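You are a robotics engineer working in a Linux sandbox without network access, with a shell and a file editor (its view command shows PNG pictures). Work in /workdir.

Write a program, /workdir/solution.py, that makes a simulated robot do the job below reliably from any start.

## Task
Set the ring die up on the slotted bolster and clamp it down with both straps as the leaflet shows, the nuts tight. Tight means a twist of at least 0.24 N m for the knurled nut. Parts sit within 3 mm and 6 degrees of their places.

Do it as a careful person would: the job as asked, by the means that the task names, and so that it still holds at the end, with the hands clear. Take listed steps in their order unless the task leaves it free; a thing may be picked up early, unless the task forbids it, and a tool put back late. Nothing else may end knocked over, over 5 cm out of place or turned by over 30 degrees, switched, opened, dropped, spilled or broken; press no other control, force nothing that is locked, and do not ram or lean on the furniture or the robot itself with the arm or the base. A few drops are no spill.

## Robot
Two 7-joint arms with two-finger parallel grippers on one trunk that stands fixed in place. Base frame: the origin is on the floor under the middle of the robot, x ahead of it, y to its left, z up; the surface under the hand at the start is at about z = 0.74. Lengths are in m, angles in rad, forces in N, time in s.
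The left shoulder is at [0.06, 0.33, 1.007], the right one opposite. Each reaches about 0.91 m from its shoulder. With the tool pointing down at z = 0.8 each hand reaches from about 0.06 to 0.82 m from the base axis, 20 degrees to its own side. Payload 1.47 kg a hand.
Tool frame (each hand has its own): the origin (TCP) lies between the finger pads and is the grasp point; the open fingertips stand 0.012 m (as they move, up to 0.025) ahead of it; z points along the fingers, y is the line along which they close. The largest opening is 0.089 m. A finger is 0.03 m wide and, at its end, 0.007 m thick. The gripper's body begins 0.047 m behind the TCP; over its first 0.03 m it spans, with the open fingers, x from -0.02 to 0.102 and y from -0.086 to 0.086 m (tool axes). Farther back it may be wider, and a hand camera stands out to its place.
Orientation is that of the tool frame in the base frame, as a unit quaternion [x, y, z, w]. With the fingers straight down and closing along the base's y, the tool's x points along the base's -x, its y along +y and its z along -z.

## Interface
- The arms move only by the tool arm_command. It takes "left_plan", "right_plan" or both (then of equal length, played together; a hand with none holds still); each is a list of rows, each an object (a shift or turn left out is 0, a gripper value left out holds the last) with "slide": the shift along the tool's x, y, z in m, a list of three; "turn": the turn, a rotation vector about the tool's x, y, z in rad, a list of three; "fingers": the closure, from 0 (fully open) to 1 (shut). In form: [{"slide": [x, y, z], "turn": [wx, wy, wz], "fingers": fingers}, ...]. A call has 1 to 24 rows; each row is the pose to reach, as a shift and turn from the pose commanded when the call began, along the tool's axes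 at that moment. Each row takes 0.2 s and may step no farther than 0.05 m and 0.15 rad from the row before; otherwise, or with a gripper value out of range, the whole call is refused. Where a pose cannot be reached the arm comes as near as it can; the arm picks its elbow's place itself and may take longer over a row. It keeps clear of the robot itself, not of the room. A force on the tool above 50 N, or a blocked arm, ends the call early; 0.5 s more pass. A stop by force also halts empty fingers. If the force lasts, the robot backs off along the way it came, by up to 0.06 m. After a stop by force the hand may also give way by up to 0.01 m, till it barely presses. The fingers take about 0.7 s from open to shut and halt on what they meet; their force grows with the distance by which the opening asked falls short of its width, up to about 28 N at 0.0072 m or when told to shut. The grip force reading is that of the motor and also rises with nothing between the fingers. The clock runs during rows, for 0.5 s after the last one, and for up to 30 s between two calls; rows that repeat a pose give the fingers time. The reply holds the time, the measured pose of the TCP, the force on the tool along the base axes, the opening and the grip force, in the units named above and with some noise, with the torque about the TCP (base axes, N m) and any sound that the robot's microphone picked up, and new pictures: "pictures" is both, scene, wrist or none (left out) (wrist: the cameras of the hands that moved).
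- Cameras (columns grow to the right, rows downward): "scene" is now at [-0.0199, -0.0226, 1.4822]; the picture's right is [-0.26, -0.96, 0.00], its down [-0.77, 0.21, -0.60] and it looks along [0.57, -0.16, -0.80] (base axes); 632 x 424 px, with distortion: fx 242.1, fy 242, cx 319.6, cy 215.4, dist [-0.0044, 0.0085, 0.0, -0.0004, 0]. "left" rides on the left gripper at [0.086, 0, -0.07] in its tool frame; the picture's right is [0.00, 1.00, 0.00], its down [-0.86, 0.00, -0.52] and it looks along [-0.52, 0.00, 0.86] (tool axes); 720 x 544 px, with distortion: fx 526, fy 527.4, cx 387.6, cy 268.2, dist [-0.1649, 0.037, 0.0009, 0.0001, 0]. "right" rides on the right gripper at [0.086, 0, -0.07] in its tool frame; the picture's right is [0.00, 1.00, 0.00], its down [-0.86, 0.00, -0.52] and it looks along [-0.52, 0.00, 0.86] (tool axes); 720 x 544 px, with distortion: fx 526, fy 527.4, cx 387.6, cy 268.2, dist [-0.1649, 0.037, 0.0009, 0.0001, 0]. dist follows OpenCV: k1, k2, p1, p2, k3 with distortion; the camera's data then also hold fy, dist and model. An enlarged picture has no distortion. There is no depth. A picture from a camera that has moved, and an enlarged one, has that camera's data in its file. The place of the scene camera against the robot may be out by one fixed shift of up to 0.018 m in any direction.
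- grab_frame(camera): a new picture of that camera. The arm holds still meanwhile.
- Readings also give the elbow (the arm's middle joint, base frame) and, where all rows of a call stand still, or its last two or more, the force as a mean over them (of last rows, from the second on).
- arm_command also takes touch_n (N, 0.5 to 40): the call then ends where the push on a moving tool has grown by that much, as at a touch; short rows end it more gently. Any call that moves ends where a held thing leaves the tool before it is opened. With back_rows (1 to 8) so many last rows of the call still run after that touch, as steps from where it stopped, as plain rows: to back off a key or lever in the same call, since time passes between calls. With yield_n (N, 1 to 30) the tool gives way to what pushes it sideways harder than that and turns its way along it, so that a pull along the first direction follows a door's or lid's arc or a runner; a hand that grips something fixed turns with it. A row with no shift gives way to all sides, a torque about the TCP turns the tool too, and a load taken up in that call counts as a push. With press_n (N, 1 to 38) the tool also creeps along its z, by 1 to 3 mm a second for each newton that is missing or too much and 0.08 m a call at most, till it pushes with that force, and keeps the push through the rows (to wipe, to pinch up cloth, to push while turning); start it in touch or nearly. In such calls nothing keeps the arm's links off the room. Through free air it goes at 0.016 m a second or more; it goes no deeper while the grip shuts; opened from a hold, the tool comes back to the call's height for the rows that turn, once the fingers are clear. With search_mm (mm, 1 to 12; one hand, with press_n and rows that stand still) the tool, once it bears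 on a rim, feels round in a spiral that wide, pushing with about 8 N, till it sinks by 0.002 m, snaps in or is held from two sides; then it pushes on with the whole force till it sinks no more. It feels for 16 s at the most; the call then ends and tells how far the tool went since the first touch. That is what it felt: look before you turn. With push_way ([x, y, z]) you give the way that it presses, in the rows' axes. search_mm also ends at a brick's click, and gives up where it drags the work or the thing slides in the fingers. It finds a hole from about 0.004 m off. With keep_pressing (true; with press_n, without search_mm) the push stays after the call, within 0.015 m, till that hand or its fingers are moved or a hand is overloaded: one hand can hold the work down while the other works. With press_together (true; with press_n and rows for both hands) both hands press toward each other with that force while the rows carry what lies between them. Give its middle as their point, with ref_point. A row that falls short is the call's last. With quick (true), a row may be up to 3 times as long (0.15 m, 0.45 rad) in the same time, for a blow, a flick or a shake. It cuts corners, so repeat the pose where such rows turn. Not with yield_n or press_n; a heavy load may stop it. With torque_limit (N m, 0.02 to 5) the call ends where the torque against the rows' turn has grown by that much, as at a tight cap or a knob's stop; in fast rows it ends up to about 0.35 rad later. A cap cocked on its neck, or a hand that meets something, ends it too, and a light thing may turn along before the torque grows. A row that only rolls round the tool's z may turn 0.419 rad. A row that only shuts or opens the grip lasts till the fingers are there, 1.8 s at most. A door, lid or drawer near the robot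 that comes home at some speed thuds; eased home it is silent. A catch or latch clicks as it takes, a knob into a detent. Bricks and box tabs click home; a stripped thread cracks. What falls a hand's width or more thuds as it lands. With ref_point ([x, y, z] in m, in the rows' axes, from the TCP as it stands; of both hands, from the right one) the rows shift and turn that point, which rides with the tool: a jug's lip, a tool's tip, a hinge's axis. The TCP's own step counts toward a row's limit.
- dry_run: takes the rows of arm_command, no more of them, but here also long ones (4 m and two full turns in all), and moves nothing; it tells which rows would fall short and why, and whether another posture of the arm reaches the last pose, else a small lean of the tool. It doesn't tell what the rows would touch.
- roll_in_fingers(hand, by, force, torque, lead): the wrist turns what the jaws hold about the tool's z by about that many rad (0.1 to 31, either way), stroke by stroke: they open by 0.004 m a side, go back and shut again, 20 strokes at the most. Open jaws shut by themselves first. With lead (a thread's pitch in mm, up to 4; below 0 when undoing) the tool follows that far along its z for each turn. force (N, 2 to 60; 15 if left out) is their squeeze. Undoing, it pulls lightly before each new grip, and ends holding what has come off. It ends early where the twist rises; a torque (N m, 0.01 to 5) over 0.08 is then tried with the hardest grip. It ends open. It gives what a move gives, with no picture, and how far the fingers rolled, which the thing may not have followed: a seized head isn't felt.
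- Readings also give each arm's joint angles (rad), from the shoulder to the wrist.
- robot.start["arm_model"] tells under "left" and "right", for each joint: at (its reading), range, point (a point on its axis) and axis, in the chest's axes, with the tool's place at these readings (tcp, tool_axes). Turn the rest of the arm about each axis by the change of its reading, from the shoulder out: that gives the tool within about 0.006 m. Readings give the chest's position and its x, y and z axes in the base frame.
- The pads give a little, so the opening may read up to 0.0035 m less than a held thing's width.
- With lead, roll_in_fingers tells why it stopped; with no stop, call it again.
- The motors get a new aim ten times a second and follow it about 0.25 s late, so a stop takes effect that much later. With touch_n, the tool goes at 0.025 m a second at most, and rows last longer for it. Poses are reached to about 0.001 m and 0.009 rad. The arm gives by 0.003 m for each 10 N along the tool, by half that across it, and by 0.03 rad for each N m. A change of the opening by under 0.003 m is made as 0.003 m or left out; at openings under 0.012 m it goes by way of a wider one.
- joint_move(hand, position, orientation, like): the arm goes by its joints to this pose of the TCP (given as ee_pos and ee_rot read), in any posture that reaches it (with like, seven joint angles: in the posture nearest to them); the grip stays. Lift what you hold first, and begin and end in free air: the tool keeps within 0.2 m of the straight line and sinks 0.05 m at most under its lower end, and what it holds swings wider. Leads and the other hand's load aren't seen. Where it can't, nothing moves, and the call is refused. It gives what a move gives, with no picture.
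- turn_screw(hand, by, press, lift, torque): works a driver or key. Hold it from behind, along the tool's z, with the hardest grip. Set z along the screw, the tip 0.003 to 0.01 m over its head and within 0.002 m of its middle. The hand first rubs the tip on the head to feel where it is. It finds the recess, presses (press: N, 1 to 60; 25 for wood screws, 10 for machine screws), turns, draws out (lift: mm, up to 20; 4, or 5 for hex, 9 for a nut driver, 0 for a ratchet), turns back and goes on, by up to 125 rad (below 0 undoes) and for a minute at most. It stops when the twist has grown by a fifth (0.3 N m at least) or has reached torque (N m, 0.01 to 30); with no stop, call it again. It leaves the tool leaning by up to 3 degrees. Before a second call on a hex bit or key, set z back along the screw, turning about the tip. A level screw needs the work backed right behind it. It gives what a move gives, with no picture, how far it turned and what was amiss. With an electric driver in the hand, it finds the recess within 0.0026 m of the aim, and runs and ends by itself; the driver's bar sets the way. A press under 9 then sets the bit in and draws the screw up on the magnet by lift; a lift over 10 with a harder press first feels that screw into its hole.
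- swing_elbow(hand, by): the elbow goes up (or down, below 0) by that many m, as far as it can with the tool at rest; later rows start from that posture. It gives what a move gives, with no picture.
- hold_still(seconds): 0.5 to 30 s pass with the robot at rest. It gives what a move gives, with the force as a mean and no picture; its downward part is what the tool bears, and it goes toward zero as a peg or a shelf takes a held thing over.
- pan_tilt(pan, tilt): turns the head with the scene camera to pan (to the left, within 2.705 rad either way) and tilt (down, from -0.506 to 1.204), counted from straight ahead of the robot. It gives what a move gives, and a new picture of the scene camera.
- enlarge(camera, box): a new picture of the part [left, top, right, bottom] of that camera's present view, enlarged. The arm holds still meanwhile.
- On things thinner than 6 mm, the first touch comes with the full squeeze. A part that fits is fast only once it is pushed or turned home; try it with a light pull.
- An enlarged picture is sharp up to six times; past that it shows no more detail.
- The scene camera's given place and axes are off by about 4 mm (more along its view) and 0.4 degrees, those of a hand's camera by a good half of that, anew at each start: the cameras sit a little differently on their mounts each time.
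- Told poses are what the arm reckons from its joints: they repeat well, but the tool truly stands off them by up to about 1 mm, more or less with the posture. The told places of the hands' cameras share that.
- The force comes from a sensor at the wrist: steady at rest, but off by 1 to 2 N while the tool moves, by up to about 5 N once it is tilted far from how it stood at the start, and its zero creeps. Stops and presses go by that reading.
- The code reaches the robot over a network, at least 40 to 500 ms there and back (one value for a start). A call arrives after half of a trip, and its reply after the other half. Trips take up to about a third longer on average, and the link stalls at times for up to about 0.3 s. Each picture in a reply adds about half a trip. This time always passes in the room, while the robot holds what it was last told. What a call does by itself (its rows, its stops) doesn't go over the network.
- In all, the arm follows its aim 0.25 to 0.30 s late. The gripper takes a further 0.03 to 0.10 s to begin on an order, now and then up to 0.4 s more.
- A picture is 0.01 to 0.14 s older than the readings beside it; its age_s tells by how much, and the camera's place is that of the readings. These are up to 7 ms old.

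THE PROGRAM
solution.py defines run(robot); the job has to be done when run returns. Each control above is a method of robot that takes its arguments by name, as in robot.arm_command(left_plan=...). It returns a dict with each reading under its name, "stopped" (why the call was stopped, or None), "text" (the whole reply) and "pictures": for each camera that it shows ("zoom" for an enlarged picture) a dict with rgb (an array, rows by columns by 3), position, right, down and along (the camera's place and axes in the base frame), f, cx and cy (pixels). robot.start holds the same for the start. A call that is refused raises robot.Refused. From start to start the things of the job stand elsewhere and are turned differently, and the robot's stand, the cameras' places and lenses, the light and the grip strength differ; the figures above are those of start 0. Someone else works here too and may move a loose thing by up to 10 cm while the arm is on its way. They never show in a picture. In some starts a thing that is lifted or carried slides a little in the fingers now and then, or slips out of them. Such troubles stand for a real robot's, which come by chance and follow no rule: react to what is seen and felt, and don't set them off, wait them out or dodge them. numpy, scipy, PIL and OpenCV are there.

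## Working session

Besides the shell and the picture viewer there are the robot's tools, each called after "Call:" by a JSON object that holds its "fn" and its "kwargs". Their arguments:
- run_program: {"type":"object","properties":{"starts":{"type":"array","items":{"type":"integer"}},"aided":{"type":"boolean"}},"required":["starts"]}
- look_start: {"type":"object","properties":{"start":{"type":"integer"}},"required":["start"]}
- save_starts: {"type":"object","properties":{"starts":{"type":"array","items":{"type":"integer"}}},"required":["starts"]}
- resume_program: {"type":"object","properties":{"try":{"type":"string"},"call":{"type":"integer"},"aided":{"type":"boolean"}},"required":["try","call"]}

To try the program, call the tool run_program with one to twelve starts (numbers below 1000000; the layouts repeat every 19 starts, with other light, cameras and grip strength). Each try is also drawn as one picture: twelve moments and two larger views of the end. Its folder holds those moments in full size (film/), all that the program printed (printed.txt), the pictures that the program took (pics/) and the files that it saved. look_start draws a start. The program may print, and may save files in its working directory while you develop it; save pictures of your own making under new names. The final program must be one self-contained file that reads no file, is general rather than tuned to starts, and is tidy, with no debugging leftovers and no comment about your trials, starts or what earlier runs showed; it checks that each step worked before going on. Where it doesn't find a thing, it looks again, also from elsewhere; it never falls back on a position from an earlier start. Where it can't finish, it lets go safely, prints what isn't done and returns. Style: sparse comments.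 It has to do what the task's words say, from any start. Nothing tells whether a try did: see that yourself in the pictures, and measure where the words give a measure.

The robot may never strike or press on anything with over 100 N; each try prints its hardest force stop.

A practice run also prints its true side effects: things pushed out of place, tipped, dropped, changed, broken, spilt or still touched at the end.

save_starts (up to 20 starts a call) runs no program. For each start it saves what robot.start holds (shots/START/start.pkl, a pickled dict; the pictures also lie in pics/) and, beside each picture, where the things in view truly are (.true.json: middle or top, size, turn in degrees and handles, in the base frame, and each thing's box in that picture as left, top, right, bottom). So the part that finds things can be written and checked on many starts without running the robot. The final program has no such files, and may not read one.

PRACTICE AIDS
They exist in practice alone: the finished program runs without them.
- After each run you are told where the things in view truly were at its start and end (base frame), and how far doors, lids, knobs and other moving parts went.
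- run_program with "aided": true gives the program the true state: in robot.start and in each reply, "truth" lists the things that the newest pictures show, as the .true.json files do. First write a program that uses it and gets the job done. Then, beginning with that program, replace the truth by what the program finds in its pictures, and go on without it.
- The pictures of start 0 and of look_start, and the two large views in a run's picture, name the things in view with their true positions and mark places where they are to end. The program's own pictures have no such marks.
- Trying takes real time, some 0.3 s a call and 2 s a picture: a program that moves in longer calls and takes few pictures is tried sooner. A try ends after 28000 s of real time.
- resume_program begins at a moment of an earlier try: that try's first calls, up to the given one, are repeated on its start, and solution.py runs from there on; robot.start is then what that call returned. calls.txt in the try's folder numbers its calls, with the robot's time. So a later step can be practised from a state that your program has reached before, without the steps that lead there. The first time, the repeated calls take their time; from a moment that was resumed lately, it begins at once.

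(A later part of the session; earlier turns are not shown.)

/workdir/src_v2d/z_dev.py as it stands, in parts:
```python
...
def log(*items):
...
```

Call:
{"fn": "run_program", "kwargs": {"starts": [200,201,202,203,204,205,206,207,208,211]}}

```text
start 200: the program ran to its end; ended at 747 s after 324 calls; force stops 0; side effects: none; picture: runs/032_start200/film.png
truly, at the start (base frame, m): die holder middle [0.354, -0.027, 0.749], turned -137.0 degrees; ring die middle [0.542, -0.348, 0.754], turned 170.0 degrees; tee bolt middle [0.658, 0.184, 0.776], turned 143.0 degrees; heel block middle [0.586, -0.165, 0.75], turned 117.0 degrees; clamp strap middle [0.668, 0.111, 0.746], turned -13.0 degrees; tee bolt middle [0.312, -0.106, 0.776], turned -11.0 degrees; heel block middle [0.463, -0.493, 0.75], turned -177.0 degrees; clamp strap middle [0.322, -0.225, 0.746], turned -66.0 degrees; thick washer middle [0.384, -0.204, 0.744], turned -80.0 degrees; knurled nut middle [0.512, 0.083, 0.749], turned -89.0 degrees; knurled nut middle [0.612, -0.423, 0.749], turned 58.0 degrees; slotted bolster middle [0.489, -0.11, 0.76], turned -90.0 degrees; tag carton middle [0.478, 0.27, 0.749], turned 0.0 degrees; brown mailer right inner wall middle [0.411, 0.341, 0.741], turned to 0.0 degrees (shut 90.0, open 0.0); leaflet middle [0.766, -0.153, 0.873], turned -86.0 degrees; brown mailer right back ear middle [0.501, 0.419, 0.741], turned to 0.0 degrees (shut 90.0, open 0.0)
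truly, at the end (base frame, m): die holder middle [0.498, -0.11, 0.777], turned -90.0 degrees; tee bolt middle [0.498, -0.038, 0.785], turned 87.0 degrees; clamp strap middle [0.498, -0.037, 0.792], turned -90.0 degrees; tee bolt middle [0.498, -0.182, 0.785], turned -3.0 degrees; heel block middle [0.499, -0.216, 0.775], turned -90.0 degrees; clamp strap middle [0.499, -0.182, 0.792], turned -90.0 degrees; thick washer middle [0.499, -0.181, 0.802], turned -71.0 degrees; knurled nut middle [0.498, -0.038, 0.815], turned -102.0 degrees; brown mailer left front ear middle [0.322, 0.661, 0.741], turned to -0.0 degrees (shut 90.0, open 0.0); brown mailer left outer wall middle [0.411, 0.67, 0.741], turned to -0.0 degrees (shut 90.0, open 0.0); brown mailer left inner wall middle [0.411, 0.739, 0.741], turned to 0.0 degrees (shut 90.0, open 0.0); brown mailer back wall middle [0.502, 0.54, 0.741], turned to -0.0 degrees (shut 90.0, open 0.0)
truly, parts that move: brown mailer right inner wall turns from 90 (shut) to 0 (open) degrees: 0 at the start, 0 to 0 on the way, 0 at the end; brown mailer right back ear turns from 90 (shut) to 0 (open) degrees: 0 at the start, 0 to 0 on the way, 0 at the end; brown mailer left front ear turns from 90 (shut) to 0 (open) degrees: -0 at the start, -0 to -0 on the way, -0 at the end; brown mailer left outer wall turns from 90 (shut) to 0 (open) degrees: -0 at the start, -0 to -0 on the way, -0 at the end; brown mailer left inner wall turns from 90 (shut) to 0 (open) degrees: 0 at the start, 0 to 0 on the way, 0 at the end; brown mailer back wall turns from 90 (shut) to 0 (open) degrees: -0 at the start, -0 to -0 on the way, -0 at the end; brown mailer left wall top turns from 90 (shut) to 0 (open) degrees: 0 at the start, 0 to 0 on the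 way, 0 at the end; brown mailer front wall turns from 90 (shut) to 0 (open) degrees: 0 at the start, 0 to 0 on the way, 0 at the end
322 p71 DONE
The die is set up and clamped.

start 201: the program ran to its end; ended at 802 s after 307 calls; force stops 0; side effects: none; picture: runs/032_start201/film.png
truly, at the start (base frame, m): die holder middle [0.442, -0.014, 0.749], turned 76.0 degrees; ring die middle [0.586, -0.325, 0.754], turned -55.0 degrees; tee bolt middle [0.487, -0.101, 0.776], turned 133.0 degrees; heel block middle [0.471, 0.147, 0.75], turned 45.0 degrees; clamp strap middle [0.595, 0.125, 0.746], turned 165.0 degrees; thick washer middle [0.694, -0.036, 0.744], turned -58.0 degrees; tee bolt middle [0.741, -0.173, 0.776], turned -50.0 degrees; heel block middle [0.417, -0.151, 0.75], turned -48.0 degrees; clamp strap middle [0.445, -0.35, 0.746], turned -98.0 degrees; thick washer middle [0.702, -0.255, 0.744], turned -19.0 degrees; knurled nut middle [0.707, 0.152, 0.749], turned 34.0 degrees; knurled nut middle [0.481, -0.252, 0.749], turned 54.0 degrees; clip carton middle [0.468, 0.27, 0.749], turned 0.0 degrees; slotted bolster middle [0.589, -0.11, 0.76], turned -90.0 degrees; tag carton middle [0.578, 0.27, 0.749], turned 0.0 degrees; brown mailer right inner wall middle [0.511, 0.341, 0.741], turned to 0.0 degrees (shut 90.0, open 0.0)
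truly, at the end (base frame, m): die holder middle [0.598, -0.11, 0.777], turned 90.0 degrees; ring die middle [0.599, -0.11, 0.782], turned -69.0 degrees; heel block middle [0.599, -0.216, 0.775], turned 90.0 degrees; clamp strap middle [0.598, -0.039, 0.792], turned 90.0 degrees; thick washer middle [0.598, -0.038, 0.802], turned -82.0 degrees; tee bolt middle [0.598, -0.038, 0.785], turned -93.0 degrees; heel block middle [0.599, -0.004, 0.775], turned -90.0 degrees; clamp strap middle [0.598, -0.182, 0.792], turned -90.0 degrees; knurled nut middle [0.598, -0.038, 0.815], turned -13.0 degrees; knurled nut middle [0.598, -0.182, 0.815], turned 7.0 degrees; brown mailer left front ear middle [0.422, 0.661, 0.741], turned to -0.0 degrees (shut 90.0, open 0.0); brown mailer front wall middle [0.421, 0.54, 0.741], turned to 0.0 degrees (shut 90.0, open 0.0); brown mailer left outer wall middle [0.511, 0.67, 0.741], turned to -0.0 degrees (shut 90.0, open 0.0); ear defenders middle [0.15, -0.8, 1.001], turned 170.0 degrees; brown mailer left inner wall middle [0.511, 0.739, 0.741], turned to 0.0 degrees (shut 90.0, open 0.0); brown mailer middle [0.511, 0.54, 0.741], turned -90.0 degrees
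truly, parts that move: brown mailer right inner wall turns from 90 (shut) to 0 (open) degrees: 0 at the start, 0 to 0 on the way, 0 at the end; brown mailer left front ear turns from 90 (shut) to 0 (open) degrees: -0 at the start, -0 to -0 on the way, -0 at the end; brown mailer front wall turns from 90 (shut) to 0 (open) degrees: 0 at the start, 0 to 0 on the way, 0 at the end; brown mailer left outer wall turns from 90 (shut) to 0 (open) degrees: -0 at the start, -0 to -0 on the way, -0 at the end; brown mailer right wall top turns from 90 (shut) to 0 (open) degrees: 0 at the start, 0 to 0 on the way, 0 at the end; brown mailer right outer wall turns from 90 (shut) to 0 (open) degrees: -0 at the start, -0 to -0 on the way, -0 at the end; brown mailer left inner wall turns from 90 (shut) to 0 (open) degrees: 0 at the start, 0 to 0 on the way, 0 at the end
304 p64 DONE
The die is set up and clamped.

start 202: the program ran to its end; ended at 766 s after 309 calls; force stops 0; side effects: none; picture: runs/032_start202/film.png
truly, at the start (base frame, m): die holder middle [0.48, -0.393, 0.749], turned -21.0 degrees; ring die middle [0.371, -0.223, 0.754], turned -67.0 degrees; tee bolt middle [0.631, 0.07, 0.776], turned 26.0 degrees; heel block middle [0.392, 0.027, 0.75], turned -62.0 degrees; clamp strap middle [0.448, 0.11, 0.746], turned -74.0 degrees; thick washer middle [0.68, 0.15, 0.744], turned 55.0 degrees; tee bolt middle [0.396, -0.13, 0.776], turned 157.0 degrees; heel block middle [0.403, -0.314, 0.75], turned -5.0 degrees; clamp strap middle [0.625, -0.271, 0.746], turned 75.0 degrees; thick washer middle [0.588, -0.184, 0.744], turned -20.0 degrees; knurled nut middle [0.331, 0.004, 0.749], turned -4.0 degrees; knurled nut middle [0.542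, -0.308, 0.749], turned -12.0 degrees; slotted bolster middle [0.489, -0.11, 0.76], turned -90.0 degrees; tag carton middle [0.478, 0.27, 0.749], turned 0.0 degrees; clip carton middle [0.368, 0.27, 0.749], turned 0.0 degrees; leaflet middle [0.804, -0.154, 0.873], turned -96.0 degrees
truly, at the end (base frame, m): die holder middle [0.498, -0.11, 0.777], turned 90.0 degrees; ring die middle [0.499, -0.11, 0.782], turned -63.0 degrees; heel block middle [0.498, -0.216, 0.775], turned -90.0 degrees; clamp strap middle [0.498, -0.182, 0.792], turned -90.0 degrees; thick washer middle [0.498, -0.038, 0.802], turned -97.0 degrees; tee bolt middle [0.498, -0.038, 0.785], turned 177.0 degrees; heel block middle [0.498, -0.004, 0.775], turned 90.0 degrees; clamp strap middle [0.498, -0.038, 0.792], turned 89.0 degrees; thick washer middle [0.498, -0.182, 0.802], turned 14.0 degrees; knurled nut middle [0.498, -0.038, 0.815], turned 4.0 degrees; knurled nut middle [0.498, -0.182, 0.815], turned -26.0 degrees; brown mailer left front ear middle [0.322, 0.661, 0.741], turned to -0.0 degrees (shut 90.0, open 0.0); brown mailer left outer wall middle [0.411, 0.67, 0.741], turned to -0.0 degrees (shut 90.0, open 0.0); brown mailer left wall top middle [0.411, 0.705, 0.741], turned to 0.0 degrees (shut 90.0, open 0.0); brown mailer left inner wall middle [0.411, 0.739, 0.741], turned to 0.0 degrees (shut 90.0, open 0.0); brown mailer front wall middle [0.321, 0.54, 0.741], turned to 0.0 degrees (shut 90.0, open 0.0)
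truly, parts that move: brown mailer left front ear turns from 90 (shut) to 0 (open) degrees: -0 at the start, -0 to -0 on the way, -0 at the end; brown mailer left outer wall turns from 90 (shut) to 0 (open) degrees: -0 at the start, -0 to -0 on the way, -0 at the end; brown mailer left wall top turns from 90 (shut) to 0 (open) degrees: 0 at the start, 0 to 0 on the way, 0 at the end; brown mailer left inner wall turns from 90 (shut) to 0 (open) degrees: 0 at the start, 0 to 0 on the way, 0 at the end; brown mailer right inner wall turns from 90 (shut) to 0 (open) degrees: 0 at the start, 0 to 0 on the way, 0 at the end; brown mailer right wall top turns from 90 (shut) to 0 (open) degrees: 0 at the start, 0 to 0 on the way, 0 at the end; brown mailer front wall turns from 90 (shut) to 0 (open) degrees: 0 at the start, 0 to 0 on the way, 0 at the end; brown mailer right lid wing turns from 90 (shut) to 0 (open) degrees: 0 at the start, 0 to 0 on the way, 0 at the end
306 p65 DONE
The die is set up and clamped.

start 203: the program ran to its end; ended at 654 s after 265 calls; force stops 0; side effects: none; picture: runs/032_start203/film.png
truly, at the start (base frame, m): die holder middle [0.454, -0.399, 0.749], turned 88.0 degrees; ring die middle [0.377, 0.04, 0.754], turned 29.0 degrees; tee bolt middle [0.526, 0.02, 0.776], turned 18.0 degrees; heel block middle [0.576, 0.007, 0.75], turned -95.0 degrees; clamp strap middle [0.38, 0.106, 0.746], turned 12.0 degrees; thick washer middle [0.521, 0.067, 0.744], turned -45.0 degrees; tee bolt middle [0.515, -0.515, 0.776], turned 111.0 degrees; heel block middle [0.376, -0.253, 0.75], turned -41.0 degrees; clamp strap middle [0.304, -0.557, 0.746], turned -107.0 degrees; thick washer middle [0.385, -0.185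, 0.744], turned 118.0 degrees; knurled nut middle [0.348, -0.018, 0.749], turned 121.0 degrees; knurled nut middle [0.33, -0.339, 0.749], turned -170.0 degrees; slotted bolster middle [0.489, -0.21, 0.76], turned -90.0 degrees; clip carton middle [0.368, 0.17, 0.749], turned 0.0 degrees; tag carton middle [0.478, 0.17, 0.749], turned 0.0 degrees
truly, at the end (base frame, m): die holder middle [0.498, -0.21, 0.777], turned 90.0 degrees; ring die middle [0.499, -0.21, 0.782], turned -16.0 degrees; tee bolt middle [0.498, -0.282, 0.785], turned -3.0 degrees; heel block middle [0.498, -0.316, 0.775], turned -90.0 degrees; clamp strap middle [0.498, -0.137, 0.792], turned -90.0 degrees; thick washer middle [0.498, -0.282, 0.802], turned -101.0 degrees; heel block middle [0.498, -0.103, 0.775], turned -90.0 degrees; clamp strap middle [0.498, -0.282, 0.792], turned -90.0 degrees; thick washer middle [0.498, -0.138, 0.802], turned 102.0 degrees; knurled nut middle [0.498, -0.138, 0.815], turned 65.0 degrees; knurled nut middle [0.498, -0.282, 0.815], turned 173.0 degrees; brown mailer left inner wall middle [0.411, 0.639, 0.741], turned to 0.0 degrees (shut 90.0, open 0.0); brown mailer left front ear middle [0.322, 0.561, 0.741], turned to -0.0 degrees (shut 90.0, open 0.0); brown mailer left outer wall middle [0.411, 0.57, 0.741], turned to -0.0 degrees (shut 90.0, open 0.0); brown mailer left back ear middle [0.5, 0.561, 0.741], turned to 0.0 degrees (shut 90.0, open 0.0); brown mailer front wall middle [0.321, 0.44, 0.741], turned to 0.0 degrees (shut 90.0, open 0.0)
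truly, parts that move: brown mailer left inner wall turns from 90 (shut) to 0 (open) degrees: 0 at the start, 0 to 0 on the way, 0 at the end; brown mailer left front ear turns from 90 (shut) to 0 (open) degrees: -0 at the start, -0 to -0 on the way, -0 at the end; brown mailer left outer wall turns from 90 (shut) to 0 (open) degrees: -0 at the start, -0 to -0 on the way, -0 at the end; brown mailer left back ear turns from 90 (shut) to 0 (open) degrees: 0 at the start, 0 to 0 on the way, 0 at the end; brown mailer left wall top turns from 90 (shut) to 0 (open) degrees: 0 at the start, 0 to 0 on the way, 0 at the end; brown mailer right inner wall turns from 90 (shut) to 0 (open) degrees: 0 at the start, 0 to 0 on the way, 0 at the end; brown mailer right wall top turns from 90 (shut) to 0 (open) degrees: 0 at the start, 0 to 0 on the way, 0 at the end; brown mailer right outer wall turns from 90 (shut) to 0 (open) degrees: -0 at the start, -0 to -0 on the way, -0 at the end
262 p56 DONE
The die is set up and clamped.

start 204: the program ran to its end; ended at 669 s after 300 calls; force stops 0; side effects: none; picture: runs/032_start204/film.png
truly, at the start (base frame, m): die holder middle [0.4, -0.157, 0.749], turned -91.0 degrees; ring die middle [0.468, -0.28, 0.754], turned 10.0 degrees; tee bolt middle [0.665, -0.046, 0.776], turned 67.0 degrees; heel block middle [0.711, 0.055, 0.75], turned 36.0 degrees; clamp strap middle [0.56, 0.185, 0.746], turned 109.0 degrees; thick washer middle [0.523, 0.077, 0.744], turned 156.0 degrees; heel block middle [0.673, -0.324, 0.75], turned -155.0 degrees; clamp strap middle [0.424, -0.362, 0.746], turned -132.0 degrees; knurled nut middle [0.6, 0.078, 0.749], turned 66.0 degrees; knurled nut middle [0.394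, -0.033, 0.749], turned 108.0 degrees; clip carton middle [0.418, 0.27, 0.749], turned 0.0 degrees; tag carton middle [0.528, 0.27, 0.749], turned 0.0 degrees; brown mailer right inner wall middle [0.462, 0.341, 0.741], turned to 0.0 degrees (shut 90.0, open 0.0); slotted bolster middle [0.539, -0.11, 0.76], turned -90.0 degrees; leaflet middle [0.822, -0.221, 0.873], turned -90.0 degrees; brown mailer right wall top middle [0.462, 0.375, 0.741], turned to 0.0 degrees (shut 90.0, open 0.0)
truly, at the end (base frame, m): die holder middle [0.548, -0.11, 0.777], turned -90.0 degrees; tee bolt middle [0.546, -0.182, 0.785], turned 87.0 degrees; heel block middle [0.549, -0.003, 0.775], turned 90.0 degrees; clamp strap middle [0.549, -0.037, 0.792], turned -90.0 degrees; thick washer middle [0.547, -0.182, 0.802], turned 168.0 degrees; heel block middle [0.548, -0.216, 0.775], turned -90.0 degrees; clamp strap middle [0.547, -0.181, 0.792], turned -90.0 degrees; knurled nut middle [0.548, -0.038, 0.815], turned 54.0 degrees; knurled nut middle [0.546, -0.182, 0.815], turned 84.0 degrees; brown mailer left front ear middle [0.372, 0.661, 0.741], turned to -0.0 degrees (shut 90.0, open 0.0); brown mailer front wall middle [0.371, 0.54, 0.741], turned to 0.0 degrees (shut 90.0, open 0.0); brown mailer left outer wall middle [0.462, 0.67, 0.741], turned to -0.0 degrees (shut 90.0, open 0.0); brown mailer left inner wall middle [0.462, 0.739, 0.741], turned to 0.0 degrees (shut 90.0, open 0.0); brown mailer middle [0.462, 0.54, 0.741], turned -90.0 degrees
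truly, parts that move: brown mailer right inner wall turns from 90 (shut) to 0 (open) degrees: 0 at the start, 0 to 0 on the way, 0 at the end; brown mailer right wall top turns from 90 (shut) to 0 (open) degrees: 0 at the start, 0 to 0 on the way, 0 at the end; brown mailer left front ear turns from 90 (shut) to 0 (open) degrees: -0 at the start, -0 to -0 on the way, -0 at the end; brown mailer front wall turns from 90 (shut) to 0 (open) degrees: 0 at the start, 0 to 0 on the way, 0 at the end; brown mailer left outer wall turns from 90 (shut) to 0 (open) degrees: -0 at the start, -0 to -0 on the way, -0 at the end; brown mailer left inner wall turns from 90 (shut) to 0 (open) degrees: 0 at the start, 0 to 0 on the way, 0 at the end; brown mailer left wall top turns from 90 (shut) to 0 (open) degrees: 0 at the start, 0 to 0 on the way, 0 at the end; brown mailer right lid wing turns from 90 (shut) to 0 (open) degrees: 0 at the start, 0 to 0 on the way, 0 at the end
297 p64 DONE
The die is set up and clamped.

start 205: the program ran to its end; ended at 746 s after 312 calls; force stops 0; side effects: none; picture: runs/032_start205/film.png
truly, at the start (base frame, m): die holder middle [0.354, -0.317, 0.749], turned 95.0 degrees; ring die middle [0.348, -0.148, 0.754], turned 91.0 degrees; tee bolt middle [0.401, -0.048, 0.776], turned 119.0 degrees; heel block middle [0.545, 0.06, 0.75], turned -138.0 degrees; clamp strap middle [0.295, 0.103, 0.746], turned -107.0 degrees; thick washer middle [0.3, -0.146, 0.744], turned -21.0 degrees; tee bolt middle [0.609, 0.025, 0.776], turned 94.0 degrees; heel block middle [0.281, -0.401, 0.75], turned 1.0 degrees; clamp strap middle [0.408, -0.435, 0.746], turned -107.0 degrees; thick washer middle [0.505, -0.333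, 0.744], turned 156.0 degrees; knurled nut middle [0.478, 0.159, 0.749], turned -152.0 degrees; knurled nut middle [0.527, -0.48, 0.749], turned 36.0 degrees; clip carton middle [0.368, 0.27, 0.749], turned 0.0 degrees; tag carton middle [0.478, 0.27, 0.749], turned 0.0 degrees; slotted bolster middle [0.489, -0.11, 0.76], turned -90.0 degrees; brown mailer right inner wall middle [0.411, 0.341, 0.741], turned to 0.0 degrees (shut 90.0, open 0.0)
truly, at the end (base frame, m): die holder middle [0.498, -0.11, 0.777], turned 90.0 degrees; ring die middle [0.499, -0.11, 0.782], turned 114.0 degrees; tee bolt middle [0.498, -0.038, 0.785], turned 87.0 degrees; heel block middle [0.498, -0.003, 0.775], turned -90.0 degrees; clamp strap middle [0.498, -0.038, 0.792], turned -90.0 degrees; thick washer middle [0.498, -0.183, 0.802], turned -5.0 degrees; tee bolt middle [0.499, -0.182, 0.785], turned 89.0 degrees; heel block middle [0.498, -0.217, 0.775], turned 90.0 degrees; clamp strap middle [0.498, -0.183, 0.792], turned -91.0 degrees; knurled nut middle [0.499, -0.182, 0.815], turned 166.0 degrees; knurled nut middle [0.498, -0.038, 0.815], turned 52.0 degrees; brown mailer left front ear middle [0.322, 0.661, 0.741], turned to -0.0 degrees (shut 90.0, open 0.0); brown mailer left outer wall middle [0.411, 0.67, 0.741], turned to -0.0 degrees (shut 90.0, open 0.0); brown mailer left inner wall middle [0.411, 0.739, 0.741], turned to 0.0 degrees (shut 90.0, open 0.0); brown mailer front wall middle [0.321, 0.54, 0.741], turned to 0.0 degrees (shut 90.0, open 0.0); brown mailer middle [0.411, 0.54, 0.741], turned -90.0 degrees
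truly, parts that move: brown mailer right inner wall turns from 90 (shut) to 0 (open) degrees: 0 at the start, 0 to 0 on the way, 0 at the end; brown mailer left front ear turns from 90 (shut) to 0 (open) degrees: -0 at the start, -0 to -0 on the way, -0 at the end; brown mailer left outer wall turns from 90 (shut) to 0 (open) degrees: -0 at the start, -0 to -0 on the way, -0 at the end; brown mailer left inner wall turns from 90 (shut) to 0 (open) degrees: 0 at the start, 0 to 0 on the way, 0 at the end; brown mailer front wall turns from 90 (shut) to 0 (open) degrees: 0 at the start, 0 to 0 on the way, 0 at the end; brown mailer left wall top turns from 90 (shut) to 0 (open) degrees: 0 at the start, 0 to 0 on the way, 0 at the end; brown mailer right wall top turns from 90 (shut) to 0 (open) degrees: 0 at the start, 0 to 0 on the way, 0 at the end; brown mailer right front ear turns from 90 (shut) to 0 (open) degrees: -0 at the start, -0 to -0 on the way, -0 at the end
309 p67 DONE
The die is set up and clamped.

start 206: the program ran to its end; ended at 893 s after 382 calls; force stops 0; side effects: none; picture: runs/032_start206/film.png
truly, at the start (base frame, m): die holder middle [0.348, -0.29, 0.749], turned 4.0 degrees; ring die middle [0.309, 0.059, 0.754], turned -142.0 degrees; tee bolt middle [0.37, -0.101, 0.776], turned 102.0 degrees; heel block middle [0.606, 0.012, 0.75], turned -152.0 degrees; clamp strap middle [0.426, 0.117, 0.746], turned -57.0 degrees; thick washer middle [0.424, 0.207, 0.744], turned 52.0 degrees; tee bolt middle [0.4, -0.399, 0.776], turned -174.0 degrees; heel block middle [0.379, -0.031, 0.75], turned -164.0 degrees; clamp strap middle [0.59, -0.15, 0.746], turned 76.0 degrees; thick washer middle [0.622,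 -0.048, 0.744], turned -124.0 degrees; knurled nut middle [0.292, -0.052, 0.749], turned -19.0 degrees; knurled nut middle [0.449, -0.485, 0.749], turned 112.0 degrees; slotted bolster middle [0.489, -0.11, 0.76], turned -90.0 degrees; tag carton middle [0.478, 0.27, 0.749], turned 0.0 degrees; clip carton middle [0.368, 0.27, 0.749], turned 0.0 degrees; leaflet middle [0.761, -0.14, 0.873], turned -87.0 degrees
truly, at the end (base frame, m): die holder middle [0.498, -0.11, 0.777], turned 90.0 degrees; tee bolt middle [0.498, -0.182, 0.785], turned 87.0 degrees; heel block middle [0.497, -0.216, 0.775], turned -90.0 degrees; clamp strap middle [0.498, -0.038, 0.792], turned -90.0 degrees; thick washer middle [0.498, -0.182, 0.802], turned -8.0 degrees; heel block middle [0.498, -0.003, 0.775], turned -90.0 degrees; clamp strap middle [0.498, -0.183, 0.792], turned 90.0 degrees; thick washer middle [0.498, -0.038, 0.802], turned -113.0 degrees; knurled nut middle [0.498, -0.038, 0.815], turned -88.0 degrees; brown mailer left front ear middle [0.322, 0.661, 0.741], turned to -0.0 degrees (shut 90.0, open 0.0); brown mailer left outer wall middle [0.412, 0.67, 0.741], turned to -0.0 degrees (shut 90.0, open 0.0); brown mailer left inner wall middle [0.412, 0.739, 0.741], turned to 0.0 degrees (shut 90.0, open 0.0); brown mailer front wall middle [0.321, 0.54, 0.741], turned to 0.0 degrees (shut 90.0, open 0.0); brown mailer middle [0.412, 0.54, 0.741], turned -90.0 degrees; brown mailer left back ear middle [0.501, 0.661, 0.741], turned to 0.0 degrees (shut 90.0, open 0.0); brown mailer back wall middle [0.502, 0.54, 0.741], turned to -0.0 degrees (shut 90.0, open 0.0)
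truly, parts that move: brown mailer left front ear turns from 90 (shut) to 0 (open) degrees: -0 at the start, -0 to -0 on the way, -0 at the end; brown mailer left outer wall turns from 90 (shut) to 0 (open) degrees: -0 at the start, -0 to -0 on the way, -0 at the end; brown mailer left inner wall turns from 90 (shut) to 0 (open) degrees: 0 at the start, 0 to 0 on the way, 0 at the end; brown mailer front wall turns from 90 (shut) to 0 (open) degrees: 0 at the start, 0 to 0 on the way, 0 at the end; brown mailer left wall top turns from 90 (shut) to 0 (open) degrees: 0 at the start, 0 to 0 on the way, 0 at the end; brown mailer right inner wall turns from 90 (shut) to 0 (open) degrees: 0 at the start, 0 to 0 on the way, 0 at the end; brown mailer right front ear turns from 90 (shut) to 0 (open) degrees: -0 at the start, -0 to -0 on the way, -0 at the end; brown mailer right outer wall turns from 90 (shut) to 0 (open) degrees: -0 at the start, -0 to -0 on the way, -0 at the end
379 p80 DONE
The die is set up and clamped.

start 207: the program ran to its end; ended at 606 s after 277 calls; force stops 0; side effects: none; picture: runs/032_start207/film.png
truly, at the start (base frame, m): die holder middle [0.323, -0.207, 0.749], turned 168.0 degrees; ring die middle [0.31, -0.025, 0.754], turned -22.0 degrees; heel block middle [0.617, -0.125, 0.75], turned 75.0 degrees; thick washer middle [0.548, 0.096, 0.744], turned 151.0 degrees; tee bolt middle [0.335, -0.301, 0.776], turned -133.0 degrees; heel block middle [0.533, -0.281, 0.75], turned -52.0 degrees; clamp strap middle [0.536, -0.422, 0.746], turned -132.0 degrees; knurled nut middle [0.441, 0.208, 0.749], turned 72.0 degrees; knurled nut middle [0.365, -0.356, 0.749], turned -143.0 degrees; slotted bolster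 middle [0.489, -0.11, 0.76], turned -90.0 degrees; leaflet middle [0.778, -0.018, 0.873], turned -83.0 degrees; tag carton middle [0.478, 0.27, 0.749], turned 0.0 degrees; clip carton middle [0.368, 0.27, 0.749], turned 0.0 degrees
truly, at the end (base frame, m): die holder middle [0.498, -0.11, 0.777], turned 90.0 degrees; ring die middle [0.499, -0.11, 0.782], turned -13.0 degrees; heel block middle [0.499, -0.004, 0.775], turned 90.0 degrees; clamp strap middle [0.498, -0.182, 0.792], turned -90.0 degrees; thick washer middle [0.498, -0.182, 0.802], turned 169.0 degrees; heel block middle [0.499, -0.216, 0.775], turned -90.0 degrees; clamp strap middle [0.498, -0.039, 0.792], turned -90.0 degrees; knurled nut middle [0.498, -0.182, 0.815], turned -25.0 degrees; knurled nut middle [0.498, -0.038, 0.815], turned -143.0 degrees; brown mailer left front ear middle [0.322, 0.661, 0.741], turned to -0.0 degrees (shut 90.0, open 0.0); brown mailer left outer wall middle [0.412, 0.67, 0.741], turned to -0.0 degrees (shut 90.0, open 0.0); brown mailer left inner wall middle [0.412, 0.739, 0.741], turned to 0.0 degrees (shut 90.0, open 0.0); brown mailer front wall middle [0.321, 0.54, 0.741], turned to 0.0 degrees (shut 90.0, open 0.0); brown mailer middle [0.412, 0.54, 0.741], turned -90.0 degrees; brown mailer left back ear middle [0.501, 0.661, 0.741], turned to 0.0 degrees (shut 90.0, open 0.0); brown mailer back wall middle [0.502, 0.54, 0.741], turned to -0.0 degrees (shut 90.0, open 0.0)
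truly, parts that move: brown mailer left front ear turns from 90 (shut) to 0 (open) degrees: -0 at the start, -0 to -0 on the way, -0 at the end; brown mailer left outer wall turns from 90 (shut) to 0 (open) degrees: -0 at the start, -0 to -0 on the way, -0 at the end; brown mailer left inner wall turns from 90 (shut) to 0 (open) degrees: 0 at the start, 0 to 0 on the way, 0 at the end; brown mailer front wall turns from 90 (shut) to 0 (open) degrees: 0 at the start, 0 to 0 on the way, 0 at the end; brown mailer left back ear turns from 90 (shut) to 0 (open) degrees: 0 at the start, 0 to 0 on the way, 0 at the end; brown mailer back wall turns from 90 (shut) to 0 (open) degrees: -0 at the start, -0 to -0 on the way, -0 at the end; brown mailer left wall top turns from 90 (shut) to 0 (open) degrees: 0 at the start, 0 to 0 on the way, 0 at the end; brown mailer right inner wall turns from 90 (shut) to 0 (open) degrees: 0 at the start, 0 to 0 on the way, 0 at the end
273 p57 DONE
The die is set up and clamped.

start 208: the program ran to its end; ended at 711 s after 305 calls; force stops 0; side effects: none; picture: runs/032_start208/film.png
truly, at the start (base frame, m): die holder middle [0.551, 0.094, 0.749], turned 15.0 degrees; ring die middle [0.746, -0.29, 0.754], turned 100.0 degrees; tee bolt middle [0.522, 0.168, 0.776], turned -12.0 degrees; heel block middle [0.446, -0.012, 0.75], turned 117.0 degrees; clamp strap middle [0.684, 0.129, 0.746], turned 122.0 degrees; thick washer middle [0.448, 0.099, 0.744], turned 159.0 degrees; tee bolt middle [0.815, -0.322, 0.776], turned -113.0 degrees; heel block middle [0.511, -0.324, 0.75], turned 85.0 degrees; clamp strap middle [0.479, -0.428, 0.746], turned 110.0 degrees; thick washer middle [0.43, -0.201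, 0.744], turned 41.0 degrees; knurled nut middle [0.395, 0.095, 0.749], turned -108.0 degrees; knurled nut middle [0.62, -0.304, 0.749], turned 146.0 degrees; clip carton middle [0.468, 0.27, 0.749], turned 0.0 degrees; tag carton middle [0.578, 0.27, 0.749], turned 0.0 degrees; brown mailer right inner wall middle [0.511, 0.341, 0.741], turned to 0.0 degrees (shut 90.0, open 0.0); brown mailer right wall top middle [0.511, 0.375, 0.741], turned to 0.0 degrees (shut 90.0, open 0.0)
truly, at the end (base frame, m): die holder middle [0.598, -0.109, 0.777], turned -90.0 degrees; ring die middle [0.598, -0.109, 0.782], turned 180.0 degrees; heel block middle [0.598, -0.003, 0.775], turned 90.0 degrees; clamp strap middle [0.598, -0.038, 0.792], turned 90.0 degrees; thick washer middle [0.598, -0.038, 0.802], turned 131.0 degrees; clamp strap middle [0.598, -0.181, 0.792], turned 90.0 degrees; knurled nut middle [0.598, -0.182, 0.815], turned 173.0 degrees; knurled nut middle [0.598, -0.038, 0.815], turned -178.0 degrees; brown mailer left front ear middle [0.422, 0.661, 0.741], turned to -0.0 degrees (shut 90.0, open 0.0); brown mailer front wall middle [0.421, 0.54, 0.741], turned to 0.0 degrees (shut 90.0, open 0.0); brown mailer left outer wall middle [0.511, 0.67, 0.741], turned to -0.0 degrees (shut 90.0, open 0.0); brown mailer left wall top middle [0.511, 0.705, 0.741], turned to 0.0 degrees (shut 90.0, open 0.0); ear defenders middle [0.15, -0.8, 1.001], turned 170.0 degrees; brown mailer left inner wall middle [0.511, 0.739, 0.741], turned to 0.0 degrees (shut 90.0, open 0.0); brown mailer middle [0.511, 0.54, 0.741], turned -90.0 degrees
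truly, parts that move: brown mailer right inner wall turns from 90 (shut) to 0 (open) degrees: 0 at the start, 0 to 0 on the way, 0 at the end; brown mailer right wall top turns from 90 (shut) to 0 (open) degrees: 0 at the start, 0 to 0 on the way, 0 at the end; brown mailer left front ear turns from 90 (shut) to 0 (open) degrees: -0 at the start, -0 to -0 on the way, -0 at the end; brown mailer front wall turns from 90 (shut) to 0 (open) degrees: 0 at the start, 0 to 0 on the way, 0 at the end; brown mailer left outer wall turns from 90 (shut) to 0 (open) degrees: -0 at the start, -0 to -0 on the way, -0 at the end; brown mailer left wall top turns from 90 (shut) to 0 (open) degrees: 0 at the start, 0 to 0 on the way, 0 at the end; brown mailer left inner wall turns from 90 (shut) to 0 (open) degrees: 0 at the start, 0 to 0 on the way, 0 at the end
304 p65 DONE
The die is set up and clamped.

start 211: the program ran to its end; ended at 791 s after 361 calls; force stops 0; side effects: none; picture: runs/032_start211/film.png
truly, at the start (base frame, m): die holder middle [0.391, -0.093, 0.749], turned -65.0 degrees; ring die middle [0.524, -0.398, 0.754], turned -71.0 degrees; tee bolt middle [0.639, 0.223, 0.776], turned -92.0 degrees; heel block middle [0.507, 0.156, 0.75], turned -2.0 degrees; clamp strap middle [0.72, -0.052, 0.746], turned -94.0 degrees; thick washer middle [0.41, -0.185, 0.744], turned -79.0 degrees; tee bolt middle [0.378, -0.38, 0.776], turned -111.0 degrees; heel block middle [0.685, -0.188, 0.75], turned 155.0 degrees; clamp strap middle [0.595, -0.314, 0.746], turned -49.0 degrees; thick washer middle [0.487, -0.001, 0.744], turned 173.0 degrees; knurled nut middle [0.447, 0.187, 0.749], turned -43.0 degrees; knurled nut middle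 [0.456, -0.308, 0.749], turned 90.0 degrees; clip carton middle [0.468, 0.27, 0.749], turned 0.0 degrees; tag carton middle [0.578, 0.27, 0.749], turned 0.0 degrees; slotted bolster middle [0.589, -0.11, 0.76], turned -90.0 degrees; brown mailer right inner wall middle [0.511, 0.341, 0.741], turned to 0.0 degrees (shut 90.0, open 0.0)
truly, at the end (base frame, m): die holder middle [0.598, -0.11, 0.777], turned -90.0 degrees; tee bolt middle [0.598, -0.038, 0.785], turned -92.0 degrees; heel block middle [0.598, -0.216, 0.775], turned -90.0 degrees; clamp strap middle [0.598, -0.038, 0.792], turned 90.0 degrees; thick washer middle [0.598, -0.182, 0.802], turned -65.0 degrees; heel block middle [0.598, -0.003, 0.775], turned 90.0 degrees; thick washer middle [0.598, -0.038, 0.802], turned -165.0 degrees; knurled nut middle [0.598, -0.038, 0.815], turned 38.0 degrees; brown mailer left front ear middle [0.422, 0.661, 0.741], turned to -0.0 degrees (shut 90.0, open 0.0); brown mailer front wall middle [0.421, 0.54, 0.741], turned to 0.0 degrees (shut 90.0, open 0.0); brown mailer left outer wall middle [0.511, 0.67, 0.741], turned to -0.0 degrees (shut 90.0, open 0.0); ear defenders middle [0.15, -0.8, 1.001], turned 170.0 degrees; brown mailer left inner wall middle [0.511, 0.739, 0.741], turned to 0.0 degrees (shut 90.0, open 0.0); brown mailer middle [0.511, 0.54, 0.741], turned -90.0 degrees
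truly, parts that move: brown mailer right inner wall turns from 90 (shut) to 0 (open) degrees: 0 at the start, 0 to 0 on the way, 0 at the end; brown mailer left front ear turns from 90 (shut) to 0 (open) degrees: -0 at the start, -0 to -0 on the way, -0 at the end; brown mailer front wall turns from 90 (shut) to 0 (open) degrees: 0 at the start, 0 to 0 on the way, 0 at the end; brown mailer left outer wall turns from 90 (shut) to 0 (open) degrees: -0 at the start, -0 to -0 on the way, -0 at the end; brown mailer left inner wall turns from 90 (shut) to 0 (open) degrees: 0 at the start, 0 to 0 on the way, 0 at the end; brown mailer right back ear turns from 90 (shut) to 0 (open) degrees: 0 at the start, 0 to 0 on the way, 0 at the end; brown mailer right lid wing turns from 90 (shut) to 0 (open) degrees: 0 at the start, 0 to 0 on the way, 0 at the end; brown mailer right outer wall turns from 90 (shut) to 0 (open) degrees: -0 at the start, -0 to -0 on the way, -0 at the end
360 p80 DONE
The die is set up and clamped.
```

```bash
cd /workdir && cat > chk.sh <<'E'
#!/bin/bash
# chk.sh NNN : troubles, torques and largest offsets of a batch
for r in runs/$1_*; do echo "${r#runs/}: felt $(grep ' felt' $r/log.txt | cut -d' ' -f4 | tr '\n' ' ')Mz $(grep ' again True' $r/log.txt | sed 's/.* \([-0-9.]*\) *\]/\1/' | tr '\n' ' ') $(grep -E 'TROUBLE|CRASH' $r/log.txt | cut -d' ' -f1,4- | sed 's/the right arm //; s/stopped in row [0-9]* (right hand): //' | cut -c1-48 | tr '\n' ';')"; done
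E
chmod +x chk.sh; ./chk.sh 032; grep -E "slid|sits (bolt|strap|washer|nut)|guide|stroke|again" runs/032_start204/log.txt | cut -c1-95 | head -50
```

```text
032_start200: felt 1.13 Mz -0.1 -0.2  247 the nut does not lie as it did;
032_start201: felt -0.70 Mz 0.1 -0.3  97 the heel is not between the fingers;102 the heel does not lie as it did;
032_start202: felt -0.23 Mz  -0.2  240 the nut is not held as it should be;
032_start203: felt 0.19 Mz  -0.1  
032_start204: felt 0.92 Mz -0.2 -0.2  
032_start205: felt -0.49 Mz -0.3 -0.1  130 the held thing left the tool; the commanded ;176 the nut does not lie as it did;
032_start206: felt -2.35 Mz -0.3 -0.2  98 the die did not go in;158 the strap is not held as it should be;173 the strap is not between the fingers;191 the strap does not lie as it did;247 the nut does not lie as it did;
032_start207: felt 0.78 Mz -0.2 -0.2  
032_start208: felt -2.65 Mz -0.4 -0.2  
032_start211: felt -4.93 Mz -0.3 -0.3  198 the nut does not lie as it did;272 the held thing left the tool; the commanded ;297 the held thing left the tool; the commanded ;
34 p9  slid [-0.2  0.7  0. ] [-1.2  0.1  0. ]
37 p10  sits bolt [-0.9  0.4  0. ] [0.  0.  1.2] 0.87
49 p13  slid [-0.2  0.4  0. ] [-4.3 -0.9  1.1]
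52 p14  sits bolt [-0.6  0.1  0. ] [0.  0.  0.2] 0.84
73 p21  guide [-0.2  8.7 28. ] 0.88
126 p36  guide [71.5  9.4  8. ] 0.62
132 p37  sits strap [-0.3  0.9  0. ] [0.  0.  0.1] 0.79
154 p44  guide [-72.3   9.2   8. ] 0.84
160 p45  sits strap [-1.1  0.7  0. ] [ 0.   0.  -0.1] 0.81
168 p48  guide [71.7  9.5  8. ] 0.85
173 p49  sits washer [-0.2  0.9  0. ] [0. 0. 0.] 0.88
181 p52  guide [-72.1   9.4   8. ] 0.61
186 p53  sits washer [-0.5  0.8  0. ] [0. 0. 0.] 0.89
194 p56  guide [71.5  8.9  8. ] 0.60
197 p56  stroke 2.10 37.70 False False [ 0.3 -0.3  0. ] 34.10
201 p56  stroke 6.90 37.70 False False [ 0.1 -0.2  0. ] 34.10
205 p56  stroke 11.69 37.70 False False [ 0.3 -0.3  0. ] 33.60
209 p56  stroke 16.48 37.70 False False [-0.1 -0.2  0. ] 33.10
213 p56  stroke 21.28 37.70 False False [ 0.7 -0.6  0.1] 32.90
217 p56  stroke 26.07 37.70 False False [-0.4 -1.8  0. ] 32.90
221 p56  stroke 30.87 37.70 False False [-0.4 -0.7 -0.1] 32.90
225 p56  stroke 34.69 37.70 False False [0.1 0.1 0.1] 32.90
230 p56  stroke 38.36 37.70 True False [-2.4 -4.7  2. ] 32.90
234 p56  stroke 38.72 37.70 True True [-0.1  0.7  0.1] 32.90
235 p56  again True [-0.1  0.1 -0.2]
238 p57  sits nut [-0.5 -1.3  0. ] [0. 0. 0.] 0.94
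246 p60  guide [-72.3   9.3   8. ] 0.64
249 p60  stroke 3.43 37.70 False False [-0.7  1.  -0.4] 34.10
253 p60  stroke 8.23 37.70 False False [-1.   0.8  0. ] 33.60
257 p60  stroke 13.03 37.70 False False [-0.3  0.9  0. ] 33.10
261 p60  stroke 17.83 37.70 False False [-2.5 -0.5  0.1] 32.90
265 p60  stroke 22.62 37.70 False False [-0.6 -1.3 -0.1] 32.90
269 p60  stroke 27.42 37.70 False False [-1.4 -0.1 -0.1] 32.90
273 p60  stroke 32.22 37.70 False False [-1.3 -0.4  0. ] 32.90
277 p60  stroke 34.70 37.70 False False [-1.9 -0.7  1.6] 32.90
282 p60  stroke 38.12 37.70 True False [-0.5 -3.2  0. ] 32.90
286 p60  stroke 38.48 37.70 True True [-1.1  1.8  0.1] 32.90
287 p60  again True [-0.1  0.1 -0.2]
290 p61  sits nut [-0.5  0.4  0. ] [0. 0. 0.] 0.91
297 p64  sits strap [-0.8 -1.4 -0.7] [ 1.6 -0.1 -0.3] 0.76
297 p64  sits strap [-0.6  0.5  0.2] [-0.1 -0.4  0. ] 0.74
297 p64  sits nut [ 0.  -2.4 -0.9] [-0.6 -0.2  0. ] 0.90
297 p64  sits nut [-0.1  0.3 -0.3] [ 0.1  0.3 -0. ] 0.92
```

```bash
cd /workdir; ls; ls src; wc -l src/*.py; cat build.sh; cat chk.sh; cat tr.sh; cat lg.sh
```

```text
__pycache__
build.sh
chk.sh
dbg
devcam.py
devlib.py
dropall.py
hist.py
kin.py
lg.sh
log.txt
mont.py
pics
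plotq.py
pp.py
runs
shots
solution.py
src
src_v1
src_v2a
src_v2b
src_v2c
src_v2d
start0
survey_dev.py
tr.sh
a_geom.py
b_cam.py
c_bench.py
d_arm.py
e_job.py
z_dev.py
  253 src/a_geom.py
  230 src/b_cam.py
  394 src/c_bench.py
  217 src/d_arm.py
  611 src/e_job.py
   89 src/z_dev.py
 1794 total
#!/bin/bash
# build.sh [final] | build.sh resume RUN CALL [experiment.py]
cd /workdir
if [ "$1" = final ]; then cat src/[a-y]*.py | grep -v '#dev$' > solution.py
else
  cat src/*.py > solution.py
  if [ "$1" = resume ]; then echo "_RESUME = '/workdir/runs/$2/state_$3.pkl'" >> solution.py; [ -n "$4" ] && cat $4 >> solution.py; fi
  if [ "$1" = exp ]; then cat $2 >> solution.py; fi
fi
python3 -m py_compile solution.py && wc -l solution.py
#!/bin/bash
# chk.sh NNN : troubles, torques and largest offsets of a batch
for r in runs/$1_*; do echo "${r#runs/}: felt $(grep ' felt' $r/log.txt | cut -d' ' -f4 | tr '\n' ' ')Mz $(grep ' again True' $r/log.txt | sed 's/.* \([-0-9.]*\) *\]/\1/' | tr '\n' ' ') $(grep -E 'TROUBLE|CRASH' $r/log.txt | cut -d' ' -f1,4- | sed 's/the right arm //; s/stopped in row [0-9]* (right hand): //' | cut -c1-48 | tr '\n' ';')"; done
#!/bin/bash
# tr.sh RUN FROM TO : short trace
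awk -v a=$2 -v b=$3 '$1>=a && $1<=b' runs/$1/trace.txt | sed -e "s/arm_command //; s/M=\[[^]]*\]//; s/rot=\[[^]]*\]//; s/grip=[0-9.]*//; s/t=[0-9]* //; s/{'pictures': 'wrist'}/pic/; s/{}//; s/\[\]//; s/; the commanded.*//; s/(right hand)//; s/  */ /g" | cut -c1-${4:-175}
#!/bin/bash
# lg.sh RUN : the interesting lines of a log
grep -v -E "^[0-9]+ p[0-9]+ (see| in hand| stroke| guide| slid| again|cal)" runs/$1/log.txt | grep -v -E " down \[[^]]*\] \[0. 0.\]" | grep -v -E "grip .*lean \[ ?-?0\. +-?0\. +-?0\. ?\]" | sed -e 's/the right arm //; s/  */ /g' | cut -c1-${2:-110}
```

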